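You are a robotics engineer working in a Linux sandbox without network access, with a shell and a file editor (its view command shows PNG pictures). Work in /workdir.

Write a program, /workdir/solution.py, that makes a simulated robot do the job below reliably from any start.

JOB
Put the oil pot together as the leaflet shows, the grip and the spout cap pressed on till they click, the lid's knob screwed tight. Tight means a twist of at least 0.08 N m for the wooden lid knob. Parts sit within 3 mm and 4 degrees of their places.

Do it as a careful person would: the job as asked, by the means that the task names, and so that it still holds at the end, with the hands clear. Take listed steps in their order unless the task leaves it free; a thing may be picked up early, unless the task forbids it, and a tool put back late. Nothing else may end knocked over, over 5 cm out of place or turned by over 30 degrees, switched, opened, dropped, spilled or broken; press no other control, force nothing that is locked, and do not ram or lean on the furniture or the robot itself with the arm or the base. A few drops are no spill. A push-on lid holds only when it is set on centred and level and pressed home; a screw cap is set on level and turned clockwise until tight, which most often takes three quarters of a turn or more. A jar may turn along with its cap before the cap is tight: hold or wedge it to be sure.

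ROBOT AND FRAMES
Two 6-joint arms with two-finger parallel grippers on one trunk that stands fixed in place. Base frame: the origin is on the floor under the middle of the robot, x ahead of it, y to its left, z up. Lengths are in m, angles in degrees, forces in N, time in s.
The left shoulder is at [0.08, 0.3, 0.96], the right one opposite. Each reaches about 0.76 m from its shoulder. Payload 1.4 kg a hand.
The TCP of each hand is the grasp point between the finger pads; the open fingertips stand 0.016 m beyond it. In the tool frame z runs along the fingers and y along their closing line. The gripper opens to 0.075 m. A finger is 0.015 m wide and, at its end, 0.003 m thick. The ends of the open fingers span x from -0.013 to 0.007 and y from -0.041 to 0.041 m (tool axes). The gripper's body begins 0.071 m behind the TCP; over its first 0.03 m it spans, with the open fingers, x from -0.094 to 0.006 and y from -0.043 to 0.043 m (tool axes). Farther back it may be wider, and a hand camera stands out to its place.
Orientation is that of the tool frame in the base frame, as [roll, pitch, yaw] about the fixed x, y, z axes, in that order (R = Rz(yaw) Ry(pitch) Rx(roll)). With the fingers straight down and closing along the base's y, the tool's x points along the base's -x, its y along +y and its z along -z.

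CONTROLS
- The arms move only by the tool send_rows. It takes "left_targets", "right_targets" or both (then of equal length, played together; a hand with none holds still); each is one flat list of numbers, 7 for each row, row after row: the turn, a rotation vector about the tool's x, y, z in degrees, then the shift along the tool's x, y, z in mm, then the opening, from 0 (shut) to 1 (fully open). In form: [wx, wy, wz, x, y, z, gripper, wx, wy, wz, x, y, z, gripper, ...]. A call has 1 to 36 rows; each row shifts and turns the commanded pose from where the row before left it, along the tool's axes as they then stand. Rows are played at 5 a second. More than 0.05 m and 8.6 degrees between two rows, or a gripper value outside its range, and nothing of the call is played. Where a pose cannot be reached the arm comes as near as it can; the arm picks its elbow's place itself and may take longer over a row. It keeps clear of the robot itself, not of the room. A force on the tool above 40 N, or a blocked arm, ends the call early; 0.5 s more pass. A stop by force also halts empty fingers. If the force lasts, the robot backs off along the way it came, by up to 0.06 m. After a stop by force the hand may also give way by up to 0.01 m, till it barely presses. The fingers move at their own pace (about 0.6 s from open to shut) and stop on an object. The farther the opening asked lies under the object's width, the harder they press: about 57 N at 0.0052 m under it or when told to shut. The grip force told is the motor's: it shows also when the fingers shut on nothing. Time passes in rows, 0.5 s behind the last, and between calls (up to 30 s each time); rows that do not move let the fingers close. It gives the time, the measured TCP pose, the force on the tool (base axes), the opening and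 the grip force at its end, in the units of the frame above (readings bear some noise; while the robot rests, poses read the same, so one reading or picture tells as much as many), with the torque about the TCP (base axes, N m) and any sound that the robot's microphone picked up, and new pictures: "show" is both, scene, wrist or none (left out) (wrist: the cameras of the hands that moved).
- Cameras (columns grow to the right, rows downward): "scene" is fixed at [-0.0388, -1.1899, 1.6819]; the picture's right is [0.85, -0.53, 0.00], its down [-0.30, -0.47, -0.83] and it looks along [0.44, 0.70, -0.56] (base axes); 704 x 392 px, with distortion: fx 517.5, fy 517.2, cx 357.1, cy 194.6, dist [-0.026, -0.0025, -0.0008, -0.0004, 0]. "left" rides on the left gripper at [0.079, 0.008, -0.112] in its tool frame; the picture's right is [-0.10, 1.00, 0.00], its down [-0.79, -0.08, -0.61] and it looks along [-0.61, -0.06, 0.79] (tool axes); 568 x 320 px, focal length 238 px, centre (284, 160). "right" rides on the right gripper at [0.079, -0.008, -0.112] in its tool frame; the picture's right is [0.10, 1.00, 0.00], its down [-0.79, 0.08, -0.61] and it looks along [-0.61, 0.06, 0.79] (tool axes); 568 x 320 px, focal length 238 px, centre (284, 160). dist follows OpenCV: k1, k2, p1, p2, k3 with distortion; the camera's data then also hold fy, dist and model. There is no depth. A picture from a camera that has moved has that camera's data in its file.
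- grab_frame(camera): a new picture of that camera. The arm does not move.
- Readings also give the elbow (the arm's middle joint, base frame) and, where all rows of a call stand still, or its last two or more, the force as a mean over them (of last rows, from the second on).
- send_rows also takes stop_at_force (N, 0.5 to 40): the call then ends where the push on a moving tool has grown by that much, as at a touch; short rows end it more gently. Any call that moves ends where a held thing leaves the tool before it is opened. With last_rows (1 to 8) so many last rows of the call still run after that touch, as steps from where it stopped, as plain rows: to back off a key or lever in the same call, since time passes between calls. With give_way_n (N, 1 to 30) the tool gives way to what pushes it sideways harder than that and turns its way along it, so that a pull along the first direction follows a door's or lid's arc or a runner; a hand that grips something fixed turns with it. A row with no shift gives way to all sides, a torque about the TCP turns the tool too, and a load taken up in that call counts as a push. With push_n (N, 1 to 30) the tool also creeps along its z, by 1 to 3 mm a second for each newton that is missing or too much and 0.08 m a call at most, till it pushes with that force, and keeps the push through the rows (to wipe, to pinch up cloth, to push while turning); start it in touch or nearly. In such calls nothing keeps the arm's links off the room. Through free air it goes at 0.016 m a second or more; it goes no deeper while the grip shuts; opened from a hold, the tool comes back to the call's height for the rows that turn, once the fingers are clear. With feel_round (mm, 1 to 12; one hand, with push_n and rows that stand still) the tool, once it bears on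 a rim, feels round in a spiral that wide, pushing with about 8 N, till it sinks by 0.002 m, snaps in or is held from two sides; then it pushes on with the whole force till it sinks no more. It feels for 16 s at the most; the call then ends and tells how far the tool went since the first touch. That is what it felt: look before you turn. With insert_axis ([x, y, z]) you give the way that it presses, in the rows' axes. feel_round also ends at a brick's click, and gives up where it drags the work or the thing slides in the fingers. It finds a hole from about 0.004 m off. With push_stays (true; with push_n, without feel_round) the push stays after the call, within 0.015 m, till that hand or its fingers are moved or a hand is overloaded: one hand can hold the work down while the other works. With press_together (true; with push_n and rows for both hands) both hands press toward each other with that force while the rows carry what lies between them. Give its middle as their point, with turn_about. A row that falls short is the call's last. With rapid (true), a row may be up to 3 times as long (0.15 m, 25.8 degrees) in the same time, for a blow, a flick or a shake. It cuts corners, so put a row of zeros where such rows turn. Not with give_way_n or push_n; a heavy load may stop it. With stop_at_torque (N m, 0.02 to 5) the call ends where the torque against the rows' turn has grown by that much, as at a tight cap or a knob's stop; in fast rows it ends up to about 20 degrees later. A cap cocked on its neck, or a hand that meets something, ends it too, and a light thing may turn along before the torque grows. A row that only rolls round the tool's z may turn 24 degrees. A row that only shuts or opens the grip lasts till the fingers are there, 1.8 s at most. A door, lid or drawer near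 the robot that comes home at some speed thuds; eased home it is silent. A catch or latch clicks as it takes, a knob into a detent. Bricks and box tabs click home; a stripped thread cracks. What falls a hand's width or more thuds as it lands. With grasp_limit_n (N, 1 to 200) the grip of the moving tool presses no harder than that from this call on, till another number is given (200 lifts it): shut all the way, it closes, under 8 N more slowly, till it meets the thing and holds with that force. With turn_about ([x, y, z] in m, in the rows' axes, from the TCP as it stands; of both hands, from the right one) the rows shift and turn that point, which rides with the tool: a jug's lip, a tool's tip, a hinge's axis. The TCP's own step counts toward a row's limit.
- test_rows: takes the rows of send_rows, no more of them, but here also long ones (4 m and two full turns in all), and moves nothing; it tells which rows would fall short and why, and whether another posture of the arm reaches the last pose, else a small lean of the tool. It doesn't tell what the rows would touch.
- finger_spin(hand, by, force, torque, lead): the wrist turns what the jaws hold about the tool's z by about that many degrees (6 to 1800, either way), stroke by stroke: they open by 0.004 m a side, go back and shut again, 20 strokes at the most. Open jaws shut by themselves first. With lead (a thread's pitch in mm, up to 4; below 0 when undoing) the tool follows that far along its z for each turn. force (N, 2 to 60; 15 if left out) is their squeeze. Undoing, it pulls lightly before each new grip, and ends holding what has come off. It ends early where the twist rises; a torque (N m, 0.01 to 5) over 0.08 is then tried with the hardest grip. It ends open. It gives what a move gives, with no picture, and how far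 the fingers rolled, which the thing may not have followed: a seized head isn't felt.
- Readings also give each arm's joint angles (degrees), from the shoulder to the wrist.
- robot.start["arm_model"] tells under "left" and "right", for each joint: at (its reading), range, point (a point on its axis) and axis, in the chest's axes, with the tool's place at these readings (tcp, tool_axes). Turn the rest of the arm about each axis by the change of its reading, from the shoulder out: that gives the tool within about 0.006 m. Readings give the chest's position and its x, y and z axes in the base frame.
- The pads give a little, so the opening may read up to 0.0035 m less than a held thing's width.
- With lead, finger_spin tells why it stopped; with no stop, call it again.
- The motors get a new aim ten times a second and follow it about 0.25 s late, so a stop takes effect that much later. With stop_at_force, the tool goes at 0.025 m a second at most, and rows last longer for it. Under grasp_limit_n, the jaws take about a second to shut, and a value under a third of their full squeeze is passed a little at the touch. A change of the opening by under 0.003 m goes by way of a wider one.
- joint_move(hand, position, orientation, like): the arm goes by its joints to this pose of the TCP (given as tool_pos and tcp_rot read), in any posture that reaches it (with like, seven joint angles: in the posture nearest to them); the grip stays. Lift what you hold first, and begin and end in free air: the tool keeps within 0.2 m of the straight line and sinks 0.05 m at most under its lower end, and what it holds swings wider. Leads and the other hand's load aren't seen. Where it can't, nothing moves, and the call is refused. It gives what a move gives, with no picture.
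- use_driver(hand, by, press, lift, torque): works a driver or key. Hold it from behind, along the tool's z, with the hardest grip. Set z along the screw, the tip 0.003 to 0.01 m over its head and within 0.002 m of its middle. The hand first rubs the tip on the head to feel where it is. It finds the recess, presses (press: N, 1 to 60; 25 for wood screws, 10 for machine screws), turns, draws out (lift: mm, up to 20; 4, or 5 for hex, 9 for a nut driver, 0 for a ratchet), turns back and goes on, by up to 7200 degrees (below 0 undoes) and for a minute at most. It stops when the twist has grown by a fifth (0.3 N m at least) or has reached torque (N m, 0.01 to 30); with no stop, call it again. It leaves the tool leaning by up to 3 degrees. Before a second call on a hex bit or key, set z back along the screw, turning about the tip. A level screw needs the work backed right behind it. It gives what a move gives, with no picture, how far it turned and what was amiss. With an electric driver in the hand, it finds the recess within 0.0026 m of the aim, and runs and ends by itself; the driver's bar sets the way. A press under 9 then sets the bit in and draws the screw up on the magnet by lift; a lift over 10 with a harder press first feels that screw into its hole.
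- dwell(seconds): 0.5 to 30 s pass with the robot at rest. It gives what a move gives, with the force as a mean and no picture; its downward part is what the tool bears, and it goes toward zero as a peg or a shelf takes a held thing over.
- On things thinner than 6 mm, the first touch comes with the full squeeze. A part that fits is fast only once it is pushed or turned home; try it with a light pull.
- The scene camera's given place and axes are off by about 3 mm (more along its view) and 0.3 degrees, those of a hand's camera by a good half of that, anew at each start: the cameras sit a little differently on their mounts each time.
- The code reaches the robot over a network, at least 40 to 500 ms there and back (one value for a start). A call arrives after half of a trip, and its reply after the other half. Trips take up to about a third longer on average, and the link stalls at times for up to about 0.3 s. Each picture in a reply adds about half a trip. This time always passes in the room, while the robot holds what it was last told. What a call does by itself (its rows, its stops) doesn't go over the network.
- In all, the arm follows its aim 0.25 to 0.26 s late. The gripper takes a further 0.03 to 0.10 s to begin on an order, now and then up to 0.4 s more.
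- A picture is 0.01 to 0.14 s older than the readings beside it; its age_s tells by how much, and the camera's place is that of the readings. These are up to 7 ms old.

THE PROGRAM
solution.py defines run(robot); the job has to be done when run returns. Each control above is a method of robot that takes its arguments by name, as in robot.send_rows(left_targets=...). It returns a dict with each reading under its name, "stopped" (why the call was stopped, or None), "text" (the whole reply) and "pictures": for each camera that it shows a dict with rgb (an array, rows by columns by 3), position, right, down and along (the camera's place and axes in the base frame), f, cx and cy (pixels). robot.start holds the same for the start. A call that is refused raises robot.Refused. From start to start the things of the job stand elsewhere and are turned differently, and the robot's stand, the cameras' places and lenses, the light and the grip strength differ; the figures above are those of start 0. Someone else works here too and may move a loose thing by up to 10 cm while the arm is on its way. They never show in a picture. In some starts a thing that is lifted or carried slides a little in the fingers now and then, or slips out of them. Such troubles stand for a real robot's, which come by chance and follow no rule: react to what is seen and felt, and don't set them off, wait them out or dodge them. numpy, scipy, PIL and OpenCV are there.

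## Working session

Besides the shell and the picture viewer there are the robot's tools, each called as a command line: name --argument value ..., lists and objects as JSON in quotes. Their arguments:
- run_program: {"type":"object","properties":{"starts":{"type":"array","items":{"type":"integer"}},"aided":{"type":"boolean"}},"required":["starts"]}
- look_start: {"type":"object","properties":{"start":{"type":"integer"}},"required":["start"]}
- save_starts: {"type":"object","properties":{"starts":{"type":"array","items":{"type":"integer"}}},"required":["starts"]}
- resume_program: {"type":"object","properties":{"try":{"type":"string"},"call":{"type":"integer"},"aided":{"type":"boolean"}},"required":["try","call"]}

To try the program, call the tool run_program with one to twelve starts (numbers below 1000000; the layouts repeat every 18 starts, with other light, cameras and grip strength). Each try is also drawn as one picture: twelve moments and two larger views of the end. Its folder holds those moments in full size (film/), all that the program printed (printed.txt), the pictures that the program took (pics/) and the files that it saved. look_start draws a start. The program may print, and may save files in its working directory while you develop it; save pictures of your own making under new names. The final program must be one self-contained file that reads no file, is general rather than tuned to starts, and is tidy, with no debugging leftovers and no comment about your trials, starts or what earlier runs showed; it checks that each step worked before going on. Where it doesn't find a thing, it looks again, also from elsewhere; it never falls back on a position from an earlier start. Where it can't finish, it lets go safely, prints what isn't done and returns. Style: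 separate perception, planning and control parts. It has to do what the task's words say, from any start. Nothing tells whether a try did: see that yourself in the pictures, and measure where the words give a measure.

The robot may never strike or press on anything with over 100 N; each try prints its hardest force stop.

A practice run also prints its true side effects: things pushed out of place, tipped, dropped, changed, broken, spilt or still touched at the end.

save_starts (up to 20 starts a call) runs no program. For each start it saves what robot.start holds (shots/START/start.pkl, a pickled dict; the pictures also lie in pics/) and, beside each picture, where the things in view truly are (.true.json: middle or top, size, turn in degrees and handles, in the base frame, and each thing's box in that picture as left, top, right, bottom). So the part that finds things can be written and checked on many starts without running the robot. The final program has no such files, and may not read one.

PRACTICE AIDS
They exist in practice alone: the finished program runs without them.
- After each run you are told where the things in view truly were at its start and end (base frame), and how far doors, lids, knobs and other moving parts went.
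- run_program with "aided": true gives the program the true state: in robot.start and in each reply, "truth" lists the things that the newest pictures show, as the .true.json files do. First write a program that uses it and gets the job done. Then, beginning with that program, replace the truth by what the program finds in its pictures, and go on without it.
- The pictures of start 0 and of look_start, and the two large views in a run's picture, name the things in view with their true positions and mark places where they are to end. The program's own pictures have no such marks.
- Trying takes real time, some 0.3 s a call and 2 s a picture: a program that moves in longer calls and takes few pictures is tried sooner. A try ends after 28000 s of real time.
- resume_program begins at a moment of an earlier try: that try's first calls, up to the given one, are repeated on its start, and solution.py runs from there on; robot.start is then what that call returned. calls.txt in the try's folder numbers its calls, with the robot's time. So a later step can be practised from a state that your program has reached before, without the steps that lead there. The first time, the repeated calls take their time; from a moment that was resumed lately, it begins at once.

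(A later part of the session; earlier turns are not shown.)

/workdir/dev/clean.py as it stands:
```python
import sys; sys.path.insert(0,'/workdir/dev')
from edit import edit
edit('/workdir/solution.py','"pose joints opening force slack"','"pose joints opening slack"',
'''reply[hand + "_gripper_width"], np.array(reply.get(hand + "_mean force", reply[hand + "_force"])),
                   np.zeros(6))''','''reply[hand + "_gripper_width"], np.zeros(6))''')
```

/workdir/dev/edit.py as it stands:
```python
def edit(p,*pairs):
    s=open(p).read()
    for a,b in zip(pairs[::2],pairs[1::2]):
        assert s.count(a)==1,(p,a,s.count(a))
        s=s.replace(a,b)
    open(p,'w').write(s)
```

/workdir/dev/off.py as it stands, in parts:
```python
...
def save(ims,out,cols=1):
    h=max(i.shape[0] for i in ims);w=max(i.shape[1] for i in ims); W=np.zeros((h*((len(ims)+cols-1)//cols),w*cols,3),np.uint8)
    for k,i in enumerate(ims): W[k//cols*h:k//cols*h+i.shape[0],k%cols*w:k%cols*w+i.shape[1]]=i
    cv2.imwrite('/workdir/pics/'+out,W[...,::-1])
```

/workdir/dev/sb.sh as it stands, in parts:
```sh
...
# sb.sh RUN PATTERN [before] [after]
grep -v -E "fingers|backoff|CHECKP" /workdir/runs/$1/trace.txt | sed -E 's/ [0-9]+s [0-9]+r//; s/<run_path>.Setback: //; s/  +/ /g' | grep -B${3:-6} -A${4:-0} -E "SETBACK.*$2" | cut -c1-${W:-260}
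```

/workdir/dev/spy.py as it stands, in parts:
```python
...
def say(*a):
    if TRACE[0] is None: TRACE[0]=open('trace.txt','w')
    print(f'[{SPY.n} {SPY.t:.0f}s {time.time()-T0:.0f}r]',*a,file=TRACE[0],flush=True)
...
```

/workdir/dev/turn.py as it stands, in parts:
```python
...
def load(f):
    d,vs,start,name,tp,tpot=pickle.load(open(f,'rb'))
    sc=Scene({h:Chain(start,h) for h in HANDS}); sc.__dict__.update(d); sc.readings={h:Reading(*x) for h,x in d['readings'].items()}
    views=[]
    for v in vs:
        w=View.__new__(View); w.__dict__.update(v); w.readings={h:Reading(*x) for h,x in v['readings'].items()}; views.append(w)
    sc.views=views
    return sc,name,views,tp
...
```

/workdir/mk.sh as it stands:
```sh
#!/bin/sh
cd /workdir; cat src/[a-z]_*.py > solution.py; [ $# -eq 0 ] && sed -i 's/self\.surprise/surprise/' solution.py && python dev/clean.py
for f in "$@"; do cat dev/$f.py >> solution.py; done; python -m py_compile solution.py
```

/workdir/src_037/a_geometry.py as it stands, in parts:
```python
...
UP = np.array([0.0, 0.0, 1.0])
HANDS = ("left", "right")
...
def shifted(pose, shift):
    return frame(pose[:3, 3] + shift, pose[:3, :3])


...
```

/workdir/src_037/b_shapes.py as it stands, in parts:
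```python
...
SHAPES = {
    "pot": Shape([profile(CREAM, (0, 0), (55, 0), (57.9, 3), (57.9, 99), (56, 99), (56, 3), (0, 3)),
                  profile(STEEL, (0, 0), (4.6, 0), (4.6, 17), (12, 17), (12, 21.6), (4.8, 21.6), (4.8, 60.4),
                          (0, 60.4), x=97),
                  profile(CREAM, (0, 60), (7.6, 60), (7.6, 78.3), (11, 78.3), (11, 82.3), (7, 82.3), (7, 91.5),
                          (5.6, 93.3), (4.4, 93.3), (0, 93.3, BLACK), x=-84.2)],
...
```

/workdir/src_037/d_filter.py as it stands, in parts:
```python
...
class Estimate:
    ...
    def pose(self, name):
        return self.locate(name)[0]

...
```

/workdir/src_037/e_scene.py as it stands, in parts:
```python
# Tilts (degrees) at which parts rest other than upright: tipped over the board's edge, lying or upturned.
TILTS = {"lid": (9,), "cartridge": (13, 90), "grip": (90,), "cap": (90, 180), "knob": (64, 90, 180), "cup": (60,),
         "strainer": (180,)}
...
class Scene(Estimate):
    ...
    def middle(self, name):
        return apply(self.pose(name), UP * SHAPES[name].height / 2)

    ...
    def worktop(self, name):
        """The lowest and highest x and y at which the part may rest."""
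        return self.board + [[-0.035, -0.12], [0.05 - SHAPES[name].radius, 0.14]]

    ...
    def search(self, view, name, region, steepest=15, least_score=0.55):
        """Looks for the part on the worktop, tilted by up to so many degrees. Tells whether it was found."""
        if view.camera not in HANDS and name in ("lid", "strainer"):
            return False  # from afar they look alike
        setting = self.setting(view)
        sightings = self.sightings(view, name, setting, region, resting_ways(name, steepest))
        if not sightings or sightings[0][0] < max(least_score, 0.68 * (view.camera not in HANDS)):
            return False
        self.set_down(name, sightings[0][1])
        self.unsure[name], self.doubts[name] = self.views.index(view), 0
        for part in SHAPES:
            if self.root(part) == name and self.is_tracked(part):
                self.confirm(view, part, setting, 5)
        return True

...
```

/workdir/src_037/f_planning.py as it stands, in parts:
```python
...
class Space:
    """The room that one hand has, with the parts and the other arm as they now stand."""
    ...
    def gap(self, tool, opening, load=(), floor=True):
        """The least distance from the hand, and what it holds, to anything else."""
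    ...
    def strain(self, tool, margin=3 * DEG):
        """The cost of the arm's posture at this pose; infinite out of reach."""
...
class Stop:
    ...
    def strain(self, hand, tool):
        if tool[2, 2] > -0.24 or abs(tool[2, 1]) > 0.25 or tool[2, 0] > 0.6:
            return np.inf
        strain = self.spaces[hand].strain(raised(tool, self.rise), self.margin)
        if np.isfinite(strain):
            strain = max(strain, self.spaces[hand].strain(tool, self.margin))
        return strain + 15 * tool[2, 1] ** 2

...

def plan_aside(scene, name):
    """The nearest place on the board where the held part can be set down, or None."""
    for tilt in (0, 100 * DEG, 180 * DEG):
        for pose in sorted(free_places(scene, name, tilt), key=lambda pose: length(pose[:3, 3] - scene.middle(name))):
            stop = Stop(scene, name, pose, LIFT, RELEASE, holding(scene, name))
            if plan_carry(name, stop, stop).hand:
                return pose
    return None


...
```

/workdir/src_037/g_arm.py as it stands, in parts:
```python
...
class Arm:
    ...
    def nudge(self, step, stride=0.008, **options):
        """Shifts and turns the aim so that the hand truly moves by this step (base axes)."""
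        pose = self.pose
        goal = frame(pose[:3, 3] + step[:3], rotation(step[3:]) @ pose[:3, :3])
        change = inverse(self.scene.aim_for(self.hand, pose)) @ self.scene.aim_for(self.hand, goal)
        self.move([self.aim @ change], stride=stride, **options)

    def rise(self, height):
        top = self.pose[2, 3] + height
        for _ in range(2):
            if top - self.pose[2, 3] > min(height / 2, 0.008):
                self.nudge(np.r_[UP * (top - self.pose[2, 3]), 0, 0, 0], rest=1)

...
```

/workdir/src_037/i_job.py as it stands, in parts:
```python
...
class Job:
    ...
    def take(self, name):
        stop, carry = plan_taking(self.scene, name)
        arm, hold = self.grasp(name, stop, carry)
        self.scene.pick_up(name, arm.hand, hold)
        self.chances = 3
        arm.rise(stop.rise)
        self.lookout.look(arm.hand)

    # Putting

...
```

View /tmp/m.png

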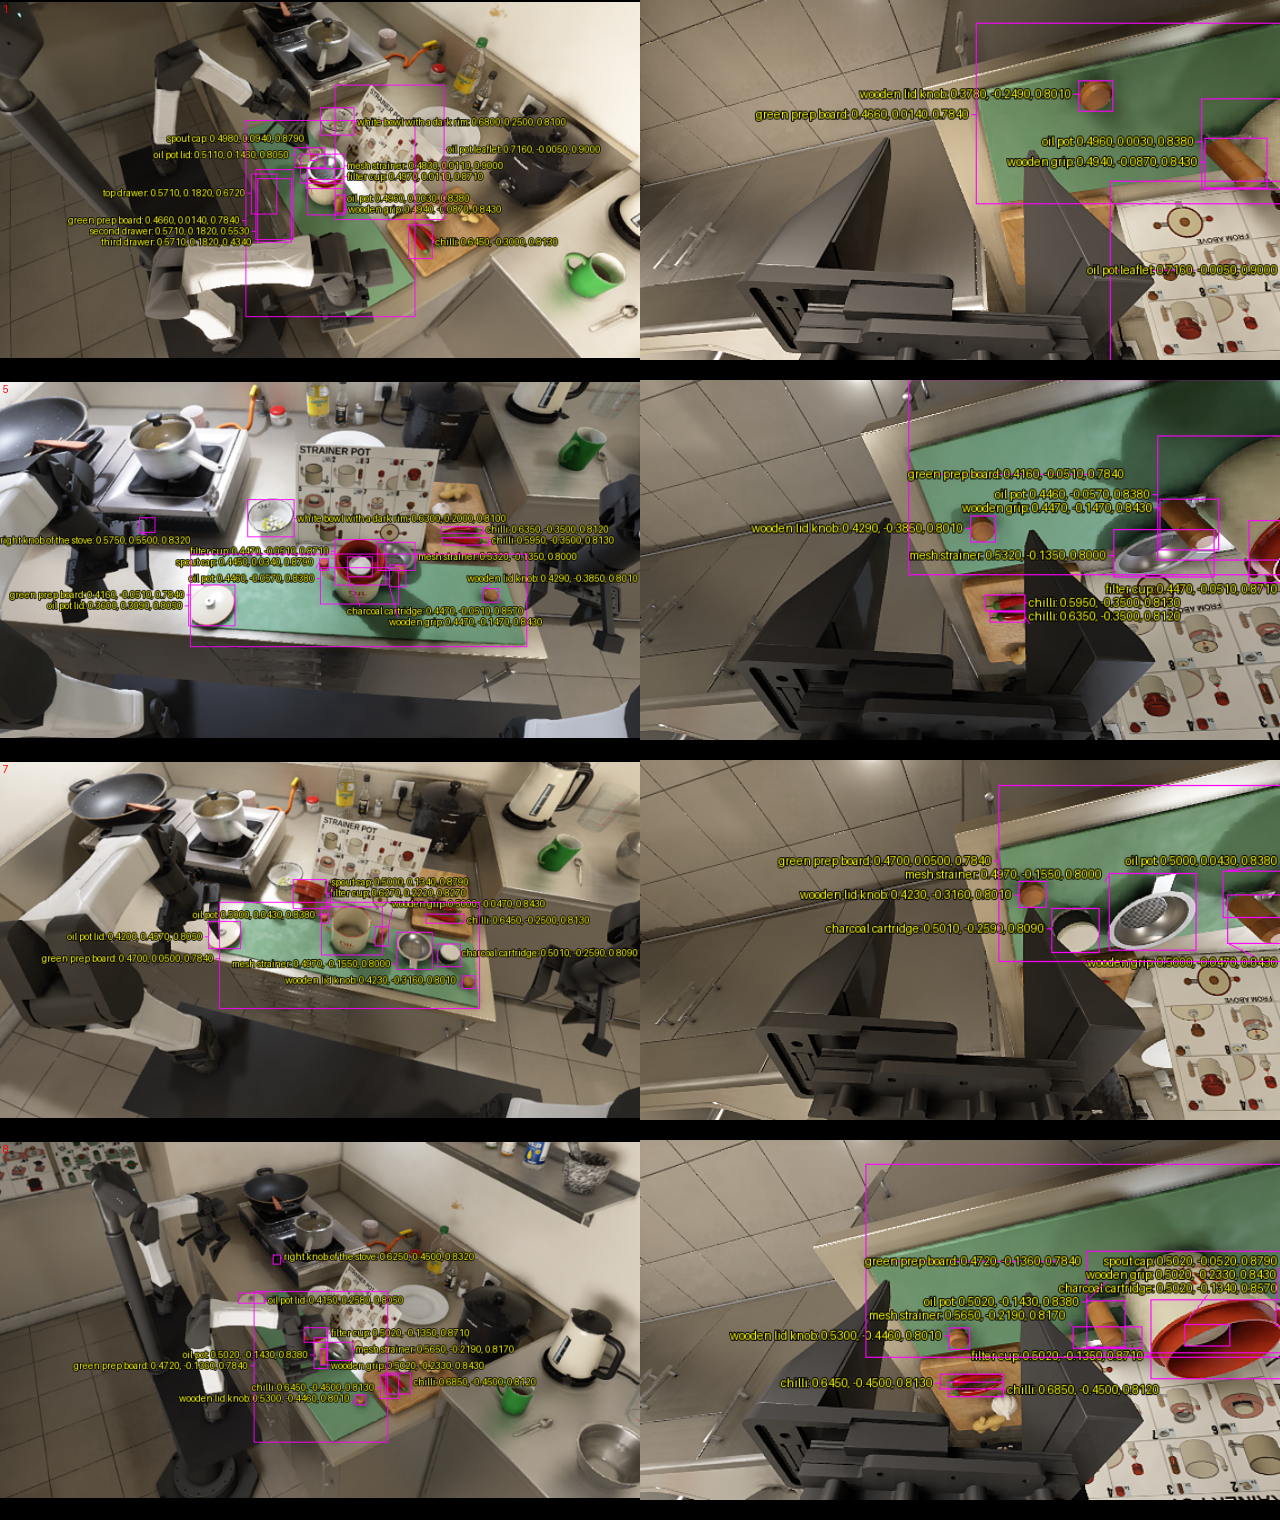

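View /tmp/m2.png

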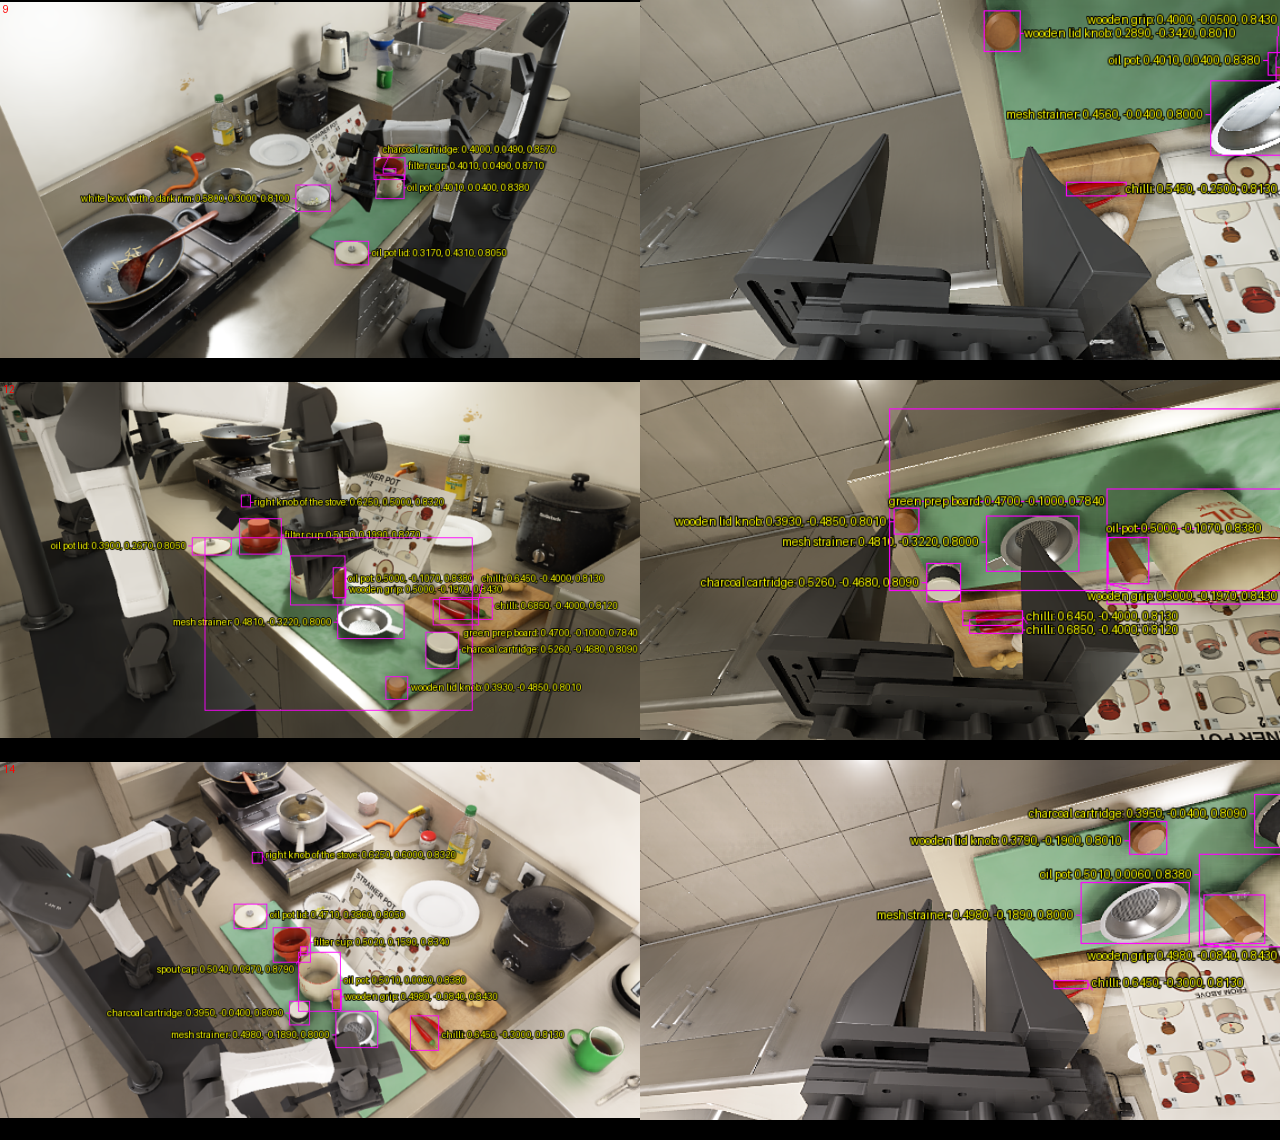

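```bash
cd /workdir && cat > dev/seekpics.py <<'EOF'
import pickle,sys,numpy as np
from PIL import Image, ImageDraw
rows=[]
for a in sys.argv[1:]:
    s,n,k=a.split(':'); log=pickle.load(open(f'runs/{s}/spy.pkl','rb'))[0]
    ims=[]
    for r in log:
        if r['n']>int(n):
            for c,p in (r.get('pictures') or {}).items():
                if c!='scene' and (not ims or r['n']-ims[-1][0]>1): ims.append((r['n'],c,p['rgb']))
    rows.append((s,ims[:int(k)]))
allims=[(s,)+i for s,ims in rows for i in ims]
W=Image.new('RGB',(568*3,320*((len(allims)+2)//3)))
for i,(s,n,c,rgb) in enumerate(allims):
    im=Image.fromarray(np.asarray(rgb,np.uint8)).rotate(180); ImageDraw.Draw(im).text((3,3),f'{s} {n} {c}',fill=(255,255,0)); W.paste(im,(568*(i%3),320*(i//3)))
W.save('/tmp/m.png')
EOF
python dev/seekpics.py 038_start5:194:3 038_start9:218:6 038_start14:127:3 038_start1:227:3; for s in 5:194:222 9:218:250 14:127:140 ; do IFS=: read a b c <<<$s; echo == $a; awk -v b=$b -v c=$c '{n=substr($1,2)+0} n>=b && n<=c' runs/038_start$a/trace.txt | grep -E "look|search|lie|turn|SEEK|found" | sed -E 's/ [0-9]+s [0-9]+r//; s/  +/ /g' | cut -c1-200 | head -24; done
```

```text
== 5
[194] SEEK strainer
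[196] look 47 right pot+.67/64/1.0/.1/1 cup+.93/158/1.0/.7/9 cart+.77/75/.9/.8/8 grip+1.00/23/1.0/.2/0 cap+.97/31/.9/1.0/0 lid+.99/79/1.0/1.0/2
[196] search 47 strainer False [] 
[198] look 48 right stra-.27/21/.3/.9/-1 stra-.29/21/.3/.9/-1 stra-.33/26/.4/.9/-1 pot+.95/20/.0/.0/0 cup+.79/115/1.0/.6/4 cart+.83/95/.9/.9/5 cap+.95/19/1.0/.4/0 lid+.60/25/1.0/.8/1
[198] search 48 strainer False [] 
[200] look 49 right stra-.28/28/.2/.9/-1 stra-.31/32/.3/.9/-1 stra-.00/0/.3/1.0/-1 pot+.55/64/1.0/.1/1 cup+.96/181/1.0/.8/11 cart+.81/52/1.0/.5/0 grip+.79/62/.9/1.0/0 knob+1.00/43/1.0/1.0/0 cap+.96/44
[200] search 49 strainer False [] 
[202] look 50 right stra-.48/35/.2/1.0/-1 stra-.43/37/.2/1.0/-1 stra-.40/29/.2/1.0/-1 pot+.63/100/.9/.9/17 cup+.67/52/1.0/.2/1 grip+.92/67/1.0/1.0/2 lid?.49/31/.9/.6/-1
[202] search 50 strainer False [] 
[204] look 51 right pot+.56/63/1.0/.4/1 cup+.98/98/.9/.4/11 grip+.84/97/1.0/1.0/3
[204] search 51 strainer False [] 
[206] look 52 right stra?.89/24/.0/.3/-1 stra?.80/8/.1/.6/-1 stra-.29/6/.4/.7/-1 pot+.57/85/.9/.9/14 cup+.95/52/1.0/.2/6 grip+.89/76/1.0/1.0/5 lid+.70/36/.7/.3/2
[206] search 52 strainer False [] 
[208] look 53 scene pot+.68/58/1.0/.3/0 cup+.93/75/1.0/.7/1 cart+.77/34/.9/.8/1 grip+.97/36/1.0/1.0/0 knob+.96/24/.9/1.0/0 cap+1.00/17/.9/1.0/0 lid+.84/51/1.0/1.0/2
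[208] search 53 strainer False [] 
[210] look 54 left stra-.18/6/.5/.9/-1 stra-.21/8/.5/.9/-1 stra-.13/5/.4/.9/-1 lid+.77/54/1.0/1.0/8
[210] search 54 strainer False [] 
[212] look 55 left pot+.59/56/1.0/.5/1 cup+.82/90/1.0/.8/5 cart+1.00/14/1.0/.1/1 cap+1.00/28/.9/1.0/0 lid+.66/35/1.0/1.0/0
[212] search 55 strainer False [] 
[214] look 56 left stra-.09/3/.2/.8/-1 stra-.04/1/.2/1.0/-1 stra-.03/1/.1/1.0/-1 pot+.52/51/.9/.5/0 cup+.89/99/1.0/.7/5 cart+.95/19/1.0/.2/1 grip+.83/19/.8/.4/0 cap+.96/22/1.0/1.0/1
[214] search 56 strainer False [] 
[217] look 57 right stra-.36/18/.2/.9/-1 stra?.21/6/.1/.3/-1 stra-.00/0/.0/.4/-1 pot+.71/34/.5/.1/1 grip+.88/60/.9/1.0/2 knob+1.00/35/.9/1.0/0
[217] search 57 strainer False [] 
[219] look 58 right pot+.86/56/1.0/.4/0 cup+1.00/50/1.0/.4/1 cart?.90/9/1.0/.1/-1 grip+.88/29/1.0/.6/1 knob+1.00/41/1.0/1.0/0 cap?.62/10/.9/.5/-1
== 9
[218] SEEK strainer
[220] look 55 right pot+.71/87/1.0/.7/14 cup?.38/24/1.0/.1/-1 grip+.99/85/1.0/1.0/3
[220] search 55 strainer False [] 
[222] look 56 right pot?.42/47/.9/.5/-1 cup+.90/19/1.0/.3/11 grip+.87/83/1.0/1.0/5
[222] search 56 strainer False [] 
[224] look 57 right pot+.60/96/.9/.7/1 cup+.88/78/1.0/.4/9 grip+.96/88/1.0/1.0/3 cap?1.00/9/1.0/.4/-1
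[224] search 57 strainer False [] 
[226] look 58 scene pot+.75/18/.8/.4/1 cup+.77/23/.8/.6/0 cart?1.00/8/.8/.2/-1 lid+.51/23/1.0/1.0/0
[226] search 58 strainer False [] 
[228] look 59 left pot+.61/27/.0/.0/2 cap?1.00/11/1.0/.5/-1 lid+.96/107/1.0/1.0/0
[228] search 59 strainer False [] 
[230] look 60 left pot+.82/51/.9/.5/0 cup+.96/85/.9/.7/7 cart+.96/24/1.0/.3/2 grip+.82/14/1.0/.1/0 lid+1.00/59/1.0/.3/2
[230] search 60 strainer False [] 
[232] look 61 left pot+.77/67/1.0/.4/1 cup+.85/83/1.0/.7/6 cart+.92/34/1.0/.5/0 grip+.69/25/.8/.8/0 cap+1.00/13/1.0/.8/0
[232] search 61 strainer False [] 
[235] look 62 right knob+.96/27/1.0/.7/1
[235] search 62 strainer False [] 
[237] look 63 right pot+.59/64/1.0/.6/1 cup+.84/107/1.0/.8/6 cart+1.00/17/1.0/.1/1 grip+.75/44/1.0/1.0/0
[237] search 63 strainer True [(0.87, [474.0, -27.0], 180)] err[18.4 -0.8 -0.6] tilt 180.0/0 yaw 106.0
[237] found strainer err[18.4 -0.8 -0.6] tilt 180.0/0 yaw 106.0
[237] lie strainer True 1 [52.6 20.9] err[18.4 -0.8 -4.6] tilt 180.0/0 yaw 106.0
[237] turn strainer False 1 [1.7 0.8] err[18.4 -0.8 -4.6] tilt 180.0/0 yaw 106.0
[239] look 64 right stra?.91/10/1.0/.6/-1 pot+.83/71/.9/.4/2 cup+.94/120/1.0/.6/5 cart+1.00/25/1.0/.2/0 stra+.63/31/1.0/1.0/36 grip+.98/95/1.0/1.0/2
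[239] lie strainer True 2 [138.7 77. ] err[ 11.4 -18.6 -0.7] tilt 0.9/0 yaw 106.0
== 14
[127] SEEK cup
[129] look 29 left pot+.87/139/.9/.8/0 cart+.97/114/1.0/.5/1 stra+.72/53/.9/.9/0 grip?.50/5/1.0/.0/-1 cap?.61/11/1.0/.3/-1
[129] search 29 cup False [(0.38, [521.0, 159.0], 0), (0.34, [550.0, 148.0], 0)] 
[131] look 30 left pot+.67/110/.0/.0/6 cap+.69/68/1.0/1.0/10 lid+.93/100/1.0/.9/3
[131] search 30 cup False [(0.24, [518.0, 161.0], 0), (0.22, [477.0, 145.0], 60)] 
[133] look 31 left pot-.44/38/.2/.7/-1 cart+.86/32/1.0/.3/0 cap-.19/7/1.0/1.0/-1
[133] search 31 cup False [(0.36, [513.0, 164.0], 0), (0.35, [536.0, 122.0], 60)] 
[135] look 32 scene pot+.75/78/1.0/.9/0 cart+.98/61/1.0/1.0/0 stra+1.00/30/1.0/.3/0 grip+.97/30/1.0/1.0/0 cap?.38/5/1.0/1.0/-1 lid+.77/33/1.0/1.0/1
[135] search 32 cup True [(0.7, [512.0, 168.0], 0), (0.63, [486.0, 202.0], 60)] err[-0.2 7.9 -9. ] tilt 0.0/23
[135] found cup err[-0.2 7.9 -9. ] tilt 0.0/23
[135] lie cup False 1 [43.3 39.1] err[ 3.1 7. -6.3] tilt 70.0/23
[137] look 33 left cup+.63/33/.9/.9/0 pot+.86/167/1.0/.9/1 cup-.20/48/1.0/1.0/-1 cart+.91/79/.8/.2/0 stra+.65/33/.9/.7/0 grip?.60/6/1.0/.0/-1 cap+1.00/16/1.0/.3/0
[137] lie cup False 2 False err[ 0.8 6.6 -9. ] tilt 0.0/23
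[139] search 34 cup False [(0.4, [518.0, 161.0], 0), (0.26, [512.0, 165.0], 0)] err[ 0.9 6.6 -9. ] tilt 0.0/23
[139] look 34 left pot+.86/124/.0/.0/1 cup-.29/42/.9/1.0/-1 cap+1.00/55/1.0/1.0/1 lid+1.00/108/1.0/1.0/1
[139] SEEK cup
```

View /tmp/m.png

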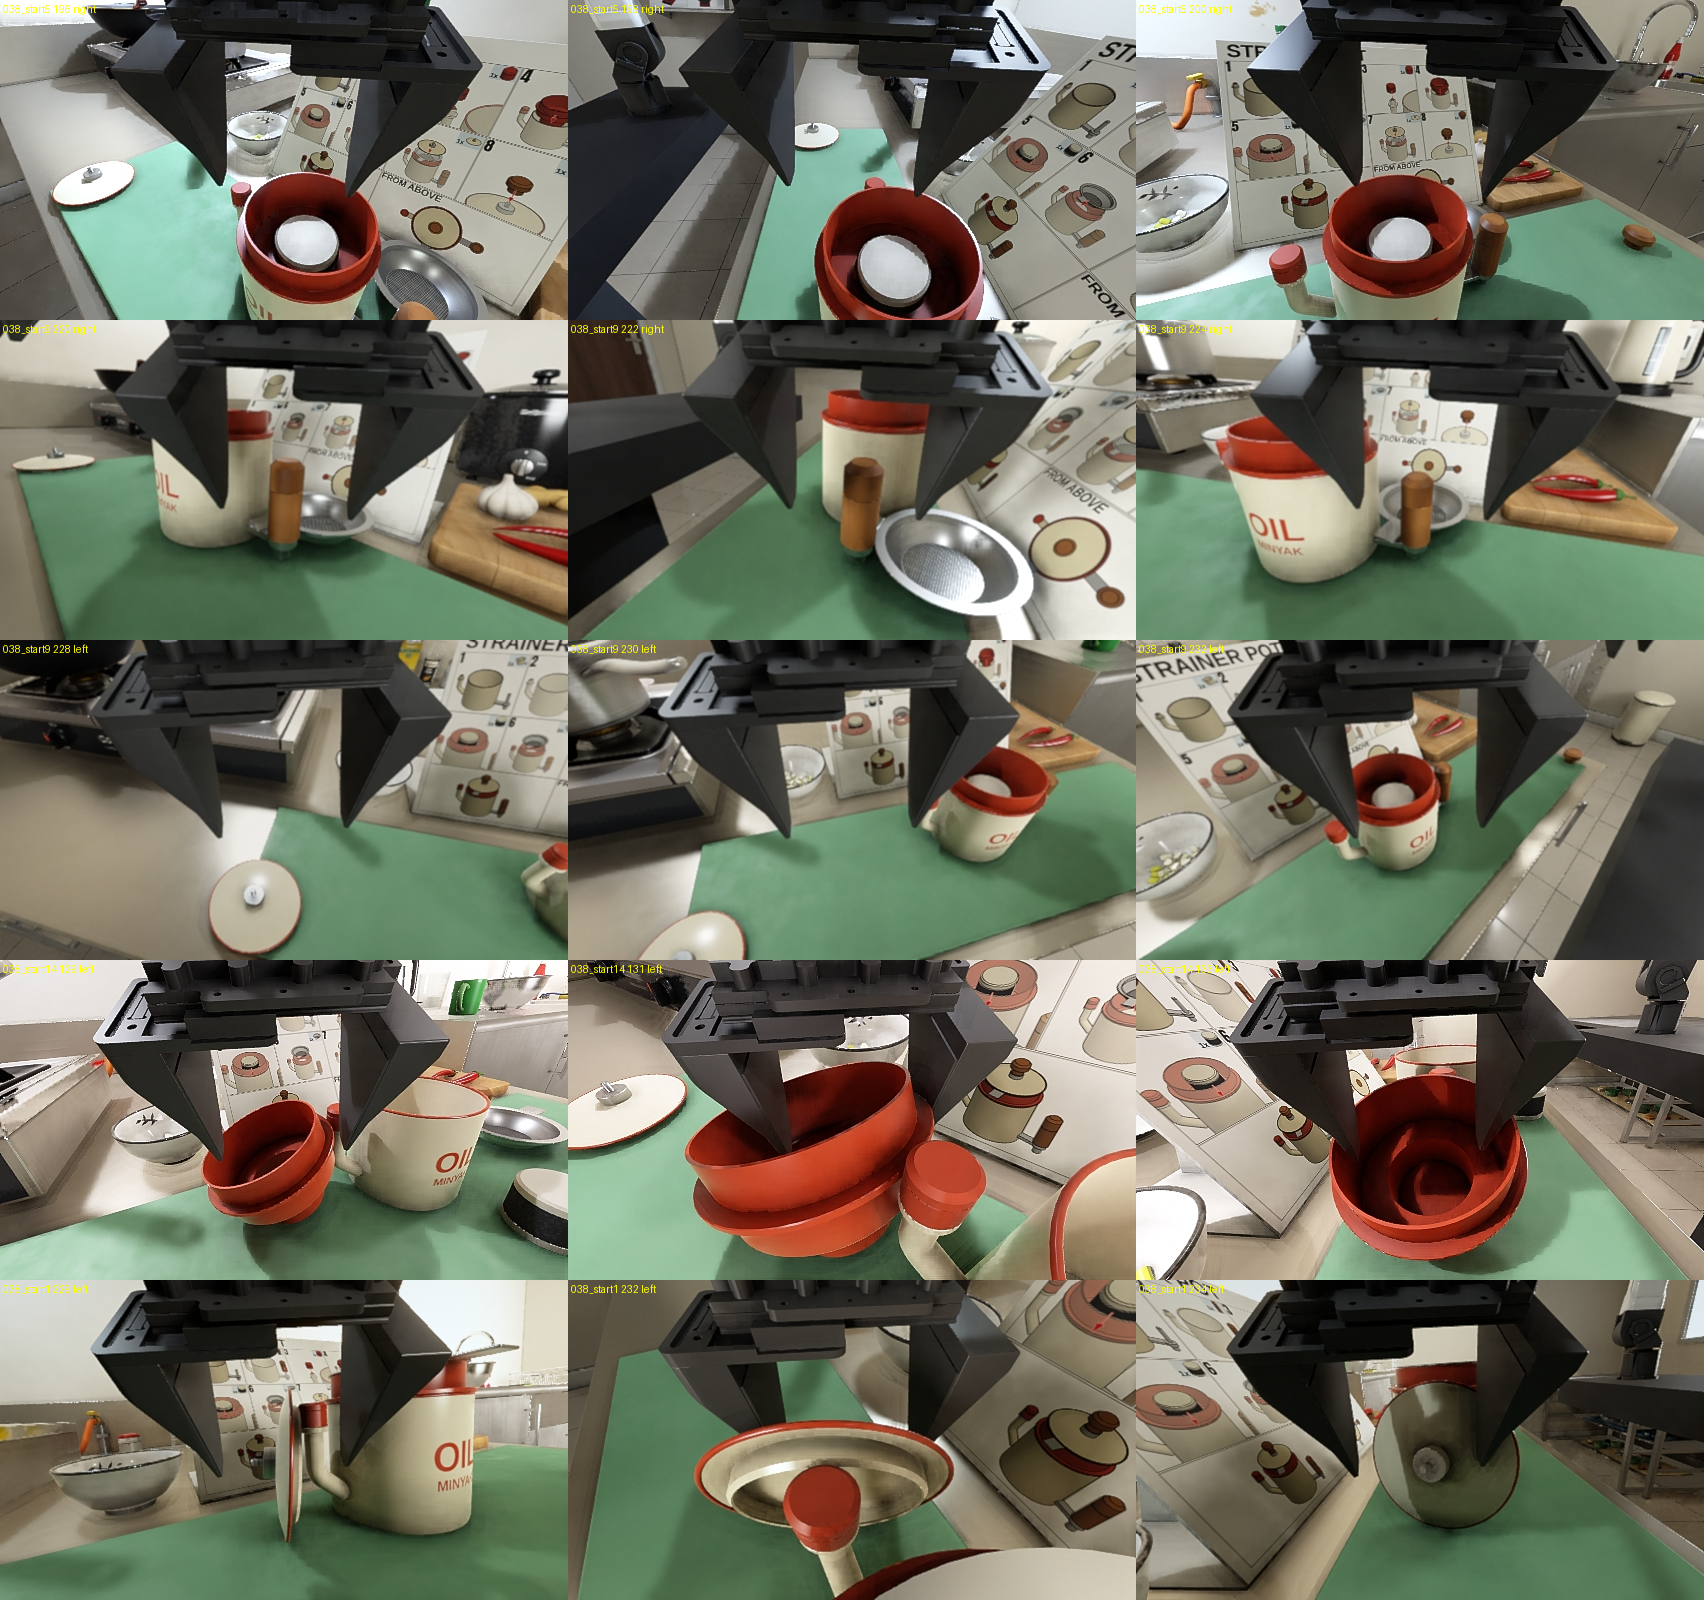

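```bash
cd /workdir && cp -r src src_039 && cat dev/edit.py && python - <<'EOF'
import sys; sys.path.insert(0,'dev')
from edit import edit
edit('src/e_scene.py',
'''# Tilts (degrees) at which parts rest other than upright: tipped over the board's edge, lying or upturned.
TILTS = {"lid": (9,), "cartridge": (13, 90), "grip": (90,), "cap": (90, 180), "knob": (64, 90, 180), "cup": (60,),''',
'''# Tilts (degrees) at which parts rest other than upright: tipped over the board's edge, leaning, lying or upturned.
TILTS = {"lid": (9,), "cartridge": (13, 90), "grip": (90,), "cap": (90, 180), "knob": (64, 90, 180), "cup": (22, 60),''',
'''        if view.camera not in HANDS and name in ("lid", "strainer"):
            return False  # from afar they look alike''',
'''        if view.camera not in HANDS and name in ("lid", "strainer", "cartridge"):
            return False  # from afar, too many things are as colourless as these''',
'''        return self.board + [[-0.035, -0.12], [0.05 - SHAPES[name].radius, 0.14]]''',
'''        return self.board + [[-0.035, -0.12], [(0.08 if name in self.dropped else 0.05) - SHAPES[name].radius, 0.14]]''')
EOF
ls runs/038_start14/ck_127.pkl runs/038_start5/ck_194.pkl runs/038_start9/ck_218.pkl; printf 'LASTSTEP=3\nJob.ATTEMPTS=6\n' > dev/short.py; ./mk.sh spy short; echo /workdir/runs/038_start14/ck_127.pkl > dev/resume.txt; sed -n 125,129p runs/038_start14/calls.txt; grep -E "^\[127 " runs/038_start14/trace.txt | head -3
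```

```text
def edit(p,*pairs):
    s=open(p).read()
    for a,b in zip(pairs[::2],pairs[1::2]):
        assert s.count(a)==1,(p,a,s.count(a))
        s=s.replace(a,b)
    open(p,'w').write(s)
runs/038_start14/ck_127.pkl
runs/038_start5/ck_194.pkl
runs/038_start9/ck_218.pkl
125 236.9 s send_rows
126 238.2 s send_rows
127 239.5 s send_rows
128 242.5 s send_rows
129 243.3 s send_rows
[127 240s 365r]   fingers left 0.0 -> 0.1 42.2
[127 240s 365r] SETBACK <run_path>.Setback: injected drop of the cup
[127 240s 365r] LOST cup [522.2 145.9 906.3] by left
```

resume_program --try "038_start14" --call 127 --aided true

```text
start 14: the program ran to its end; ended at 321 s after 55 calls; force stops 0; side effects: none; picture: runs/040_start14/film.png
truly, at the start (base frame, m): oil pot middle [0.503, 0.005, 0.838], turned -90.0 degrees; filter cup middle [0.512, 0.207, 0.827], turned -90.0 degrees; charcoal cartridge middle [0.395, -0.04, 0.809], turned 4.0 degrees; mesh strainer middle [0.498, -0.189, 0.8], turned 5.0 degrees; oil pot lid middle [0.471, 0.386, 0.805], turned 158.0 degrees; wooden lid knob middle [0.379, -0.19, 0.801], turned -168.0 degrees; wooden grip middle [0.422, 0.175, 0.821], turned -172.0 degrees; spout cap middle [0.398, -0.259, 0.797], turned 171.0 degrees; chilli middle [0.645, -0.3, 0.813], turned -96.0 degrees; chilli middle [0.685, -0.3, 0.812], turned -82.0 degrees; green prep board middle [0.473, 0.012, 0.784], turned -90.0 degrees; garlic bulb middle [0.75, -0.25, 0.828], turned -90.0 degrees; wooden board middle [0.75, -0.295, 0.791], turned 0.0 degrees; oil pot leaflet middle [0.715, -0.005, 0.9], turned -90.0 degrees; dry goods cupboard door middle [0.369, -0.246, 0.448], turned to 0.0 degrees (shut 0.0, open 108.0)
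truly, at the end (base frame, m): oil pot middle [0.501, 0.006, 0.838], turned -91.0 degrees; filter cup middle [0.5, 0.012, 0.871], turned 174.0 degrees; charcoal cartridge middle [0.395, -0.04, 0.809], turned 4.0 degrees; mesh strainer middle [0.498, -0.189, 0.8], turned 5.0 degrees; oil pot lid middle [0.471, 0.386, 0.805], turned 158.0 degrees; wooden lid knob middle [0.379, -0.19, 0.801], turned -168.0 degrees; wooden grip middle [0.498, -0.084, 0.843], turned 163.0 degrees; spout cap middle [0.503, 0.097, 0.879], turned -147.0 degrees; green prep board middle [0.473, 0.012, 0.784], turned -90.0 degrees; oil pot leaflet middle [0.715, -0.005, 0.9], turned -90.0 degrees; white bowl with a dark rim middle [0.68, 0.25, 0.81], turned -90.0 degrees; chip of garlic middle [0.68, 0.251, 0.797], turned 122.0 degrees; chip of garlic middle [0.701, 0.228, 0.794], turned -155.0 degrees; piece of spring onion middle [0.694, 0.241, 0.792], turned 138.0 degrees; chip of garlic middle [0.695, 0.257, 0.797], turned 15.0 degrees; chip of garlic middle [0.682, 0.267, 0.794], turned 134.0 degrees
truly, parts that move: dry goods cupboard door turns from 0 (shut) to 108 (open) degrees: 0 at the start, 0 to 0 on the way, 0 at the end; right knob of the stove turns from 0 (shut) to 160 (open) degrees: 0 at the start, 0 to 0 on the way, 0 at the end; top drawer slides from 0 (shut) to 475 (open) mm: 0 at the start, 0 to 0 on the way, 0 at the end; second drawer slides from 0 (shut) to 475 (open) mm: 0 at the start, 0 to 0 on the way, 0 at the end; third drawer slides from 0 (shut) to 475 (open) mm: 0 at the start, 0 to 0 on the way, 0 at the end
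Done: find the parts.
Done: put the grip on.
Done: put the cap on.
Done: put the cup on.
Done: put the cartridge on.
Done: put the strainer on.
Done: put the lid on.
Done: put the knob on.
Done: screw the knob tight.
Done: set the strainer and the lid straight.
The oil pot is put together.
```

```bash
cd /workdir && printf 'LASTSTEP=5\nJob.ATTEMPTS=5\nimport builtins\ndef print(*a,**k):\n    if k.get("file") or not str(a[0]).startswith(("Done","The oil")): builtins.print(*a,**k)\n' > dev/short.py; ./mk.sh spy short; echo /workdir/runs/038_start5/ck_194.pkl > dev/resume.txt
```

```text
(no output)
```

resume_program --try "038_start5" --call 194 --aided true

```text
start 5: the program ran to its end; ended at 892 s after 155 calls; force stops 0; side effects: none; picture: runs/041_start5/film.png
truly, at the start (base frame, m): oil pot middle [0.446, -0.057, 0.838], turned -89.0 degrees; filter cup middle [0.453, 0.145, 0.827], turned -89.0 degrees; charcoal cartridge middle [0.322, -0.242, 0.809], turned 46.0 degrees; mesh strainer middle [0.446, -0.254, 0.8], turned -178.0 degrees; oil pot lid middle [0.36, 0.309, 0.805], turned 26.0 degrees; wooden lid knob middle [0.429, -0.385, 0.801], turned 19.0 degrees; wooden grip middle [0.312, -0.11, 0.821], turned -82.0 degrees; spout cap middle [0.344, 0.133, 0.797], turned -113.0 degrees; chilli middle [0.595, -0.35, 0.813], turned -96.0 degrees; chilli middle [0.635, -0.35, 0.812], turned -82.0 degrees; white bowl with a dark rim middle [0.63, 0.2, 0.81], turned -90.0 degrees; green prep board middle [0.416, -0.05, 0.784], turned -89.0 degrees; chip of garlic middle [0.661, 0.209, 0.795], turned -121.0 degrees; top drawer middle [0.521, 0.132, 0.672], slid to 0.0 (shut 0.0, open 0.475); right knob of the stove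 middle [0.575, 0.55, 0.832], turned to 0.0 degrees (shut 0.0, open 160.0); garlic bulb middle [0.7, -0.3, 0.828], turned -90.0 degrees
truly, at the end (base frame, m): oil pot middle [0.446, -0.057, 0.838], turned -89.0 degrees; filter cup middle [0.447, -0.051, 0.871], turned -96.0 degrees; charcoal cartridge middle [0.447, -0.051, 0.857], turned 83.0 degrees; mesh strainer middle [0.532, -0.135, 0.8], turned 164.0 degrees; oil pot lid middle [0.36, 0.309, 0.805], turned 26.0 degrees; wooden lid knob middle [0.429, -0.385, 0.801], turned 19.0 degrees; wooden grip middle [0.447, -0.147, 0.843], turned -99.0 degrees; spout cap middle [0.445, 0.034, 0.879], turned -76.0 degrees; chilli middle [0.595, -0.35, 0.813], turned -96.0 degrees; right knob of the stove middle [0.575, 0.55, 0.832], turned to 0.0 degrees (shut 0.0, open 160.0); chilli middle [0.635, -0.35, 0.812], turned -82.0 degrees; green prep board middle [0.416, -0.051, 0.784], turned -89.0 degrees; white bowl with a dark rim middle [0.63, 0.2, 0.81], turned -90.0 degrees; piece of spring onion middle [0.651, 0.223, 0.793], turned 90.0 degrees
truly, parts that move: top drawer slides from 0 (shut) to 475 (open) mm: 0 at the start, 0 to 0 on the way, 0 at the end; right knob of the stove turns from 0 (shut) to 160 (open) degrees: 0 at the start, 0 to 0 on the way, 0 at the end; dry goods cupboard door turns from 0 (shut) to 108 (open) degrees: 0 at the start, 0 to 0 on the way, 0 at the end; second drawer slides from 0 (shut) to 475 (open) mm: 0 at the start, 0 to 0 on the way, 0 at the end
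Setback: neither hand can get at the strainer.
Setback: the strainer is not in sight.
Setback: the strainer is not in sight.
Setback: the strainer is not in sight.
Setback: the strainer cannot be made out.
Not done: put the strainer on; put the lid on; put the knob on; screw the knob tight; set the strainer and the lid straight.
```

```bash
cd /workdir && python - <<'EOF'
import sys; sys.path.insert(0,'dev')
from edit import edit
edit('src/e_scene.py',
'''[(0.08 if name in self.dropped else 0.05) - SHAPES[name].radius, 0.14]]''','''[0.05 - SHAPES[name].radius, 0.14]]''')
edit('src/f_planning.py',
'''def plan_aside(scene, name):''',
'''def plan_lift(scene, name, rise):
    """The shift that raises the held part and, where the way is clear, draws it in from the worktop's edge."""
    hand = scene.carrier[name]
    space, opening = Space(scene, hand), scene.readings[hand].opening
    shift = np.array([np.clip(scene.board[0, 0] + 0.07 - scene.middle(name)[0], 0, rise), 0, rise])
    path = [shifted(scene.pose(hand), shift * share) for share in np.linspace(0.2, 1, 5)]
    clear = all(np.isfinite(space.strain(tool)) and space.gap(tool, opening) > 0.015 for tool in path)
    return shift if clear else UP * rise


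def plan_aside(scene, name):''')
edit('src/i_job.py',
'''        self.chances = 3
        arm.rise(stop.rise)
''',
'''        self.chances = 3
        top = arm.pose[2, 3] + stop.rise
        arm.rise(0.02)
        arm.nudge(np.r_[plan_lift(self.scene, name, top - arm.pose[2, 3]), 0, 0, 0], rest=1)
''')
EOF
diff -r src src_039; cat >> dev/spy.py <<'EOF'
_pl=plan_lift
def plan_lift(scene,name,rise):
    r=_pl(scene,name,rise); say('LIFT',name,r*1000,'wanted',round((scene.board[0,0]+0.07-scene.middle(name)[0])*1000)); return r
EOF
./mk.sh spy; export OMP_NUM_THREADS=1; timeout 500 python dev/dry.py 0 28 2>&1 | tail -5
```

```text
diff -r src/e_scene.py src_039/e_scene.py
1,2c1,2
< # Tilts (degrees) at which parts rest other than upright: tipped over the board's edge, leaning, lying or upturned.
< TILTS = {"lid": (9,), "cartridge": (13, 90), "grip": (90,), "cap": (90, 180), "knob": (64, 90, 180), "cup": (22, 60),
---
> # Tilts (degrees) at which parts rest other than upright: tipped over the board's edge, lying or upturned.
> TILTS = {"lid": (9,), "cartridge": (13, 90), "grip": (90,), "cap": (90, 180), "knob": (64, 90, 180), "cup": (60,),
262,263c262,263
<         if view.camera not in HANDS and name in ("lid", "strainer", "cartridge"):
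<             return False  # from afar, too many things are as colourless as these
---
>         if view.camera not in HANDS and name in ("lid", "strainer"):
>             return False  # from afar they look alike
diff -r src/f_planning.py src_039/f_planning.py
331,340d330
< def plan_lift(scene, name, rise):
<     """The shift that raises the held part and, where the way is clear, draws it in from the worktop's edge."""
<     hand = scene.carrier[name]
<     space, opening = Space(scene, hand), scene.readings[hand].opening
<     shift = np.array([np.clip(scene.board[0, 0] + 0.07 - scene.middle(name)[0], 0, rise), 0, rise])
<     path = [shifted(scene.pose(hand), shift * share) for share in np.linspace(0.2, 1, 5)]
<     clear = all(np.isfinite(space.strain(tool)) and space.gap(tool, opening) > 0.015 for tool in path)
<     return shift if clear else UP * rise
< 
< 
diff -r src/i_job.py src_039/i_job.py
73,75c73
<         top = arm.pose[2, 3] + stop.rise
<         arm.rise(0.02)
<         arm.nudge(np.r_[plan_lift(self.scene, name, top - arm.pose[2, 3]), 0, 0, 0], rest=1)
---
>         arm.rise(stop.rise)
Done: put the knob on.
Done: screw the knob tight.
Done: set the strainer and the lid straight.
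The oil pot is put together.
28 calls 390 pics 95 time 701.6000000000183
```

run_program --starts '[250,259]' --aided true

```text
start 250: the program ran to its end; ended at 1445 s after 471 calls; force stops 0; side effects: none; picture: runs/042_start250/film.png
truly, at the start (base frame, m): oil pot middle [0.541, 0.034, 0.838], turned -85.0 degrees; filter cup middle [0.397, 0.166, 0.827], turned -4.0 degrees; charcoal cartridge middle [0.368, -0.319, 0.809], turned 173.0 degrees; mesh strainer middle [0.498, -0.217, 0.8], turned -90.0 degrees; oil pot lid middle [0.427, 0.322, 0.805], turned -90.0 degrees; wooden lid knob middle [0.374, -0.24, 0.801], turned 79.0 degrees; wooden grip middle [0.522, 0.326, 0.821], turned 48.0 degrees; spout cap middle [0.374, -0.031, 0.797], turned 176.0 degrees; chilli middle [0.645, -0.3, 0.813], turned -96.0 degrees; chilli middle [0.685, -0.3, 0.812], turned -82.0 degrees; green prep board middle [0.47, -0.013, 0.784], turned -90.0 degrees; garlic bulb middle [0.75, -0.25, 0.828], turned -90.0 degrees; wooden board middle [0.75, -0.295, 0.791], turned 0.0 degrees; oil pot leaflet middle [0.715, -0.005, 0.9], turned -90.0 degrees; dry goods cupboard door middle [0.369, -0.246, 0.448], turned to 0.0 degrees (shut 0.0, open 108.0); ginger root middle [0.84, -0.295, 0.816], turned -70.0 degrees
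truly, at the end (base frame, m): oil pot middle [0.438, 0.017, 0.844], turned -109.0 degrees; filter cup middle [0.389, 0.043, 0.838], turned 50.0 degrees; charcoal cartridge middle [0.368, -0.32, 0.809], turned 173.0 degrees; mesh strainer middle [0.498, -0.218, 0.8], turned -90.0 degrees; oil pot lid middle [0.427, 0.322, 0.805], turned -90.0 degrees; wooden lid knob middle [0.375, -0.24, 0.801], turned 79.0 degrees; wooden grip middle [0.406, -0.059, 0.808], turned 68.0 degrees; spout cap middle [0.426, 0.109, 0.881], turned 84.0 degrees; chilli middle [0.645, -0.3, 0.813], turned -96.0 degrees; right knob of the stove middle [0.625, 0.6, 0.832], turned to 0.0 degrees (shut 0.0, open 160.0); chilli middle [0.685, -0.3, 0.812], turned -82.0 degrees
truly, parts that move: dry goods cupboard door turns from 0 (shut) to 108 (open) degrees: 0 at the start, 0 to 0 on the way, 0 at the end; right knob of the stove turns from 0 (shut) to 160 (open) degrees: 0 at the start, 0 to 0 on the way, 0 at the end; top drawer slides from 0 (shut) to 475 (open) mm: 0 at the start, 0 to 0 on the way, 0 at the end; second drawer slides from 0 (shut) to 475 (open) mm: 0 at the start, 0 to 0 on the way, 0 at the end; third drawer slides from 0 (shut) to 475 (open) mm: 0 at the start, 0 to 0 on the way, 0 at the end
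Done: find the parts.
Done: put the grip on.
Done: put the cap on.
Setback: the cup has slipped out of the fingers.
Setback: the cup is not where it was.
Setback: the fingers missed the cup.
Setback: the cup cannot be made out.
Setback: the pot is not in sight.
Setback: the pot is not in sight.
Setback: the pot is not in sight.
Setback: the pot is not in sight.
Setback: the pot is not in sight.
Setback: the pot is not in sight.
Setback: the pot is not in sight.
Setback: the pot is not in sight.
Setback: the pot is not in sight.
Setback: the pot is not in sight.
Setback: the pot is not in sight.
Setback: the pot is not in sight.
Not done: put the cup on; put the cartridge on; put the strainer on; put the lid on; put the knob on; screw the knob tight; set the strainer and the lid straight.

start 259: the program ran to its end; ended at 987 s after 483 calls; force stops 0; side effects: none; picture: runs/042_start259/film.png
truly, at the start (base frame, m): oil pot middle [0.5, 0.043, 0.838], turned -90.0 degrees; filter cup middle [0.53, 0.228, 0.827], turned 173.0 degrees; charcoal cartridge middle [0.501, -0.259, 0.809], turned 77.0 degrees; mesh strainer middle [0.497, -0.155, 0.8], turned -90.0 degrees; oil pot lid middle [0.42, 0.457, 0.805], turned 26.0 degrees; wooden lid knob middle [0.423, -0.316, 0.801], turned 170.0 degrees; wooden grip middle [0.396, -0.119, 0.821], turned -178.0 degrees; spout cap middle [0.384, -0.215, 0.797], turned 43.0 degrees; green prep board middle [0.47, 0.05, 0.784], turned -90.0 degrees
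truly, at the end (base frame, m): oil pot middle [0.5, 0.043, 0.838], turned -90.0 degrees; filter cup middle [0.501, 0.049, 0.871], turned 144.0 degrees; mesh strainer middle [0.487, 0.049, 0.9], turned -91.0 degrees; oil pot lid middle [0.5, 0.05, 0.924], turned -77.0 degrees; wooden lid knob middle [0.5, 0.05, 0.945], turned -167.0 degrees; wooden grip middle [0.5, -0.047, 0.843], turned 175.0 degrees; spout cap middle [0.501, 0.134, 0.879], turned 79.0 degrees; chilli middle [0.645, -0.25, 0.813], turned -96.0 degrees; green prep board middle [0.47, 0.05, 0.784], turned -90.0 degrees
truly, parts that move: right knob of the stove turns from 0 (shut) to 160 (open) degrees: 0 at the start, 0 to 0 on the way, 0 at the end; top drawer slides from 0 (shut) to 475 (open) mm: 0 at the start, 0 to 0 on the way, 0 at the end; dry goods cupboard door turns from 0 (shut) to 108 (open) degrees: 0 at the start, 0 to 0 on the way, 0 at the end; second drawer slides from 0 (shut) to 475 (open) mm: 0 at the start, 0 to 0 on the way, 0 at the end; third drawer slides from 0 (shut) to 475 (open) mm: 0 at the start, 0 to 0 on the way, 0 at the end
Done: find the parts.
Done: put the grip on.
Done: put the cap on.
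Done: put the cup on.
Done: put the cartridge on.
Done: put the strainer on.
Done: put the lid on.
Done: put the knob on.
Done: screw the knob tight.
Done: set the strainer and the lid straight.
The oil pot is put together.
```

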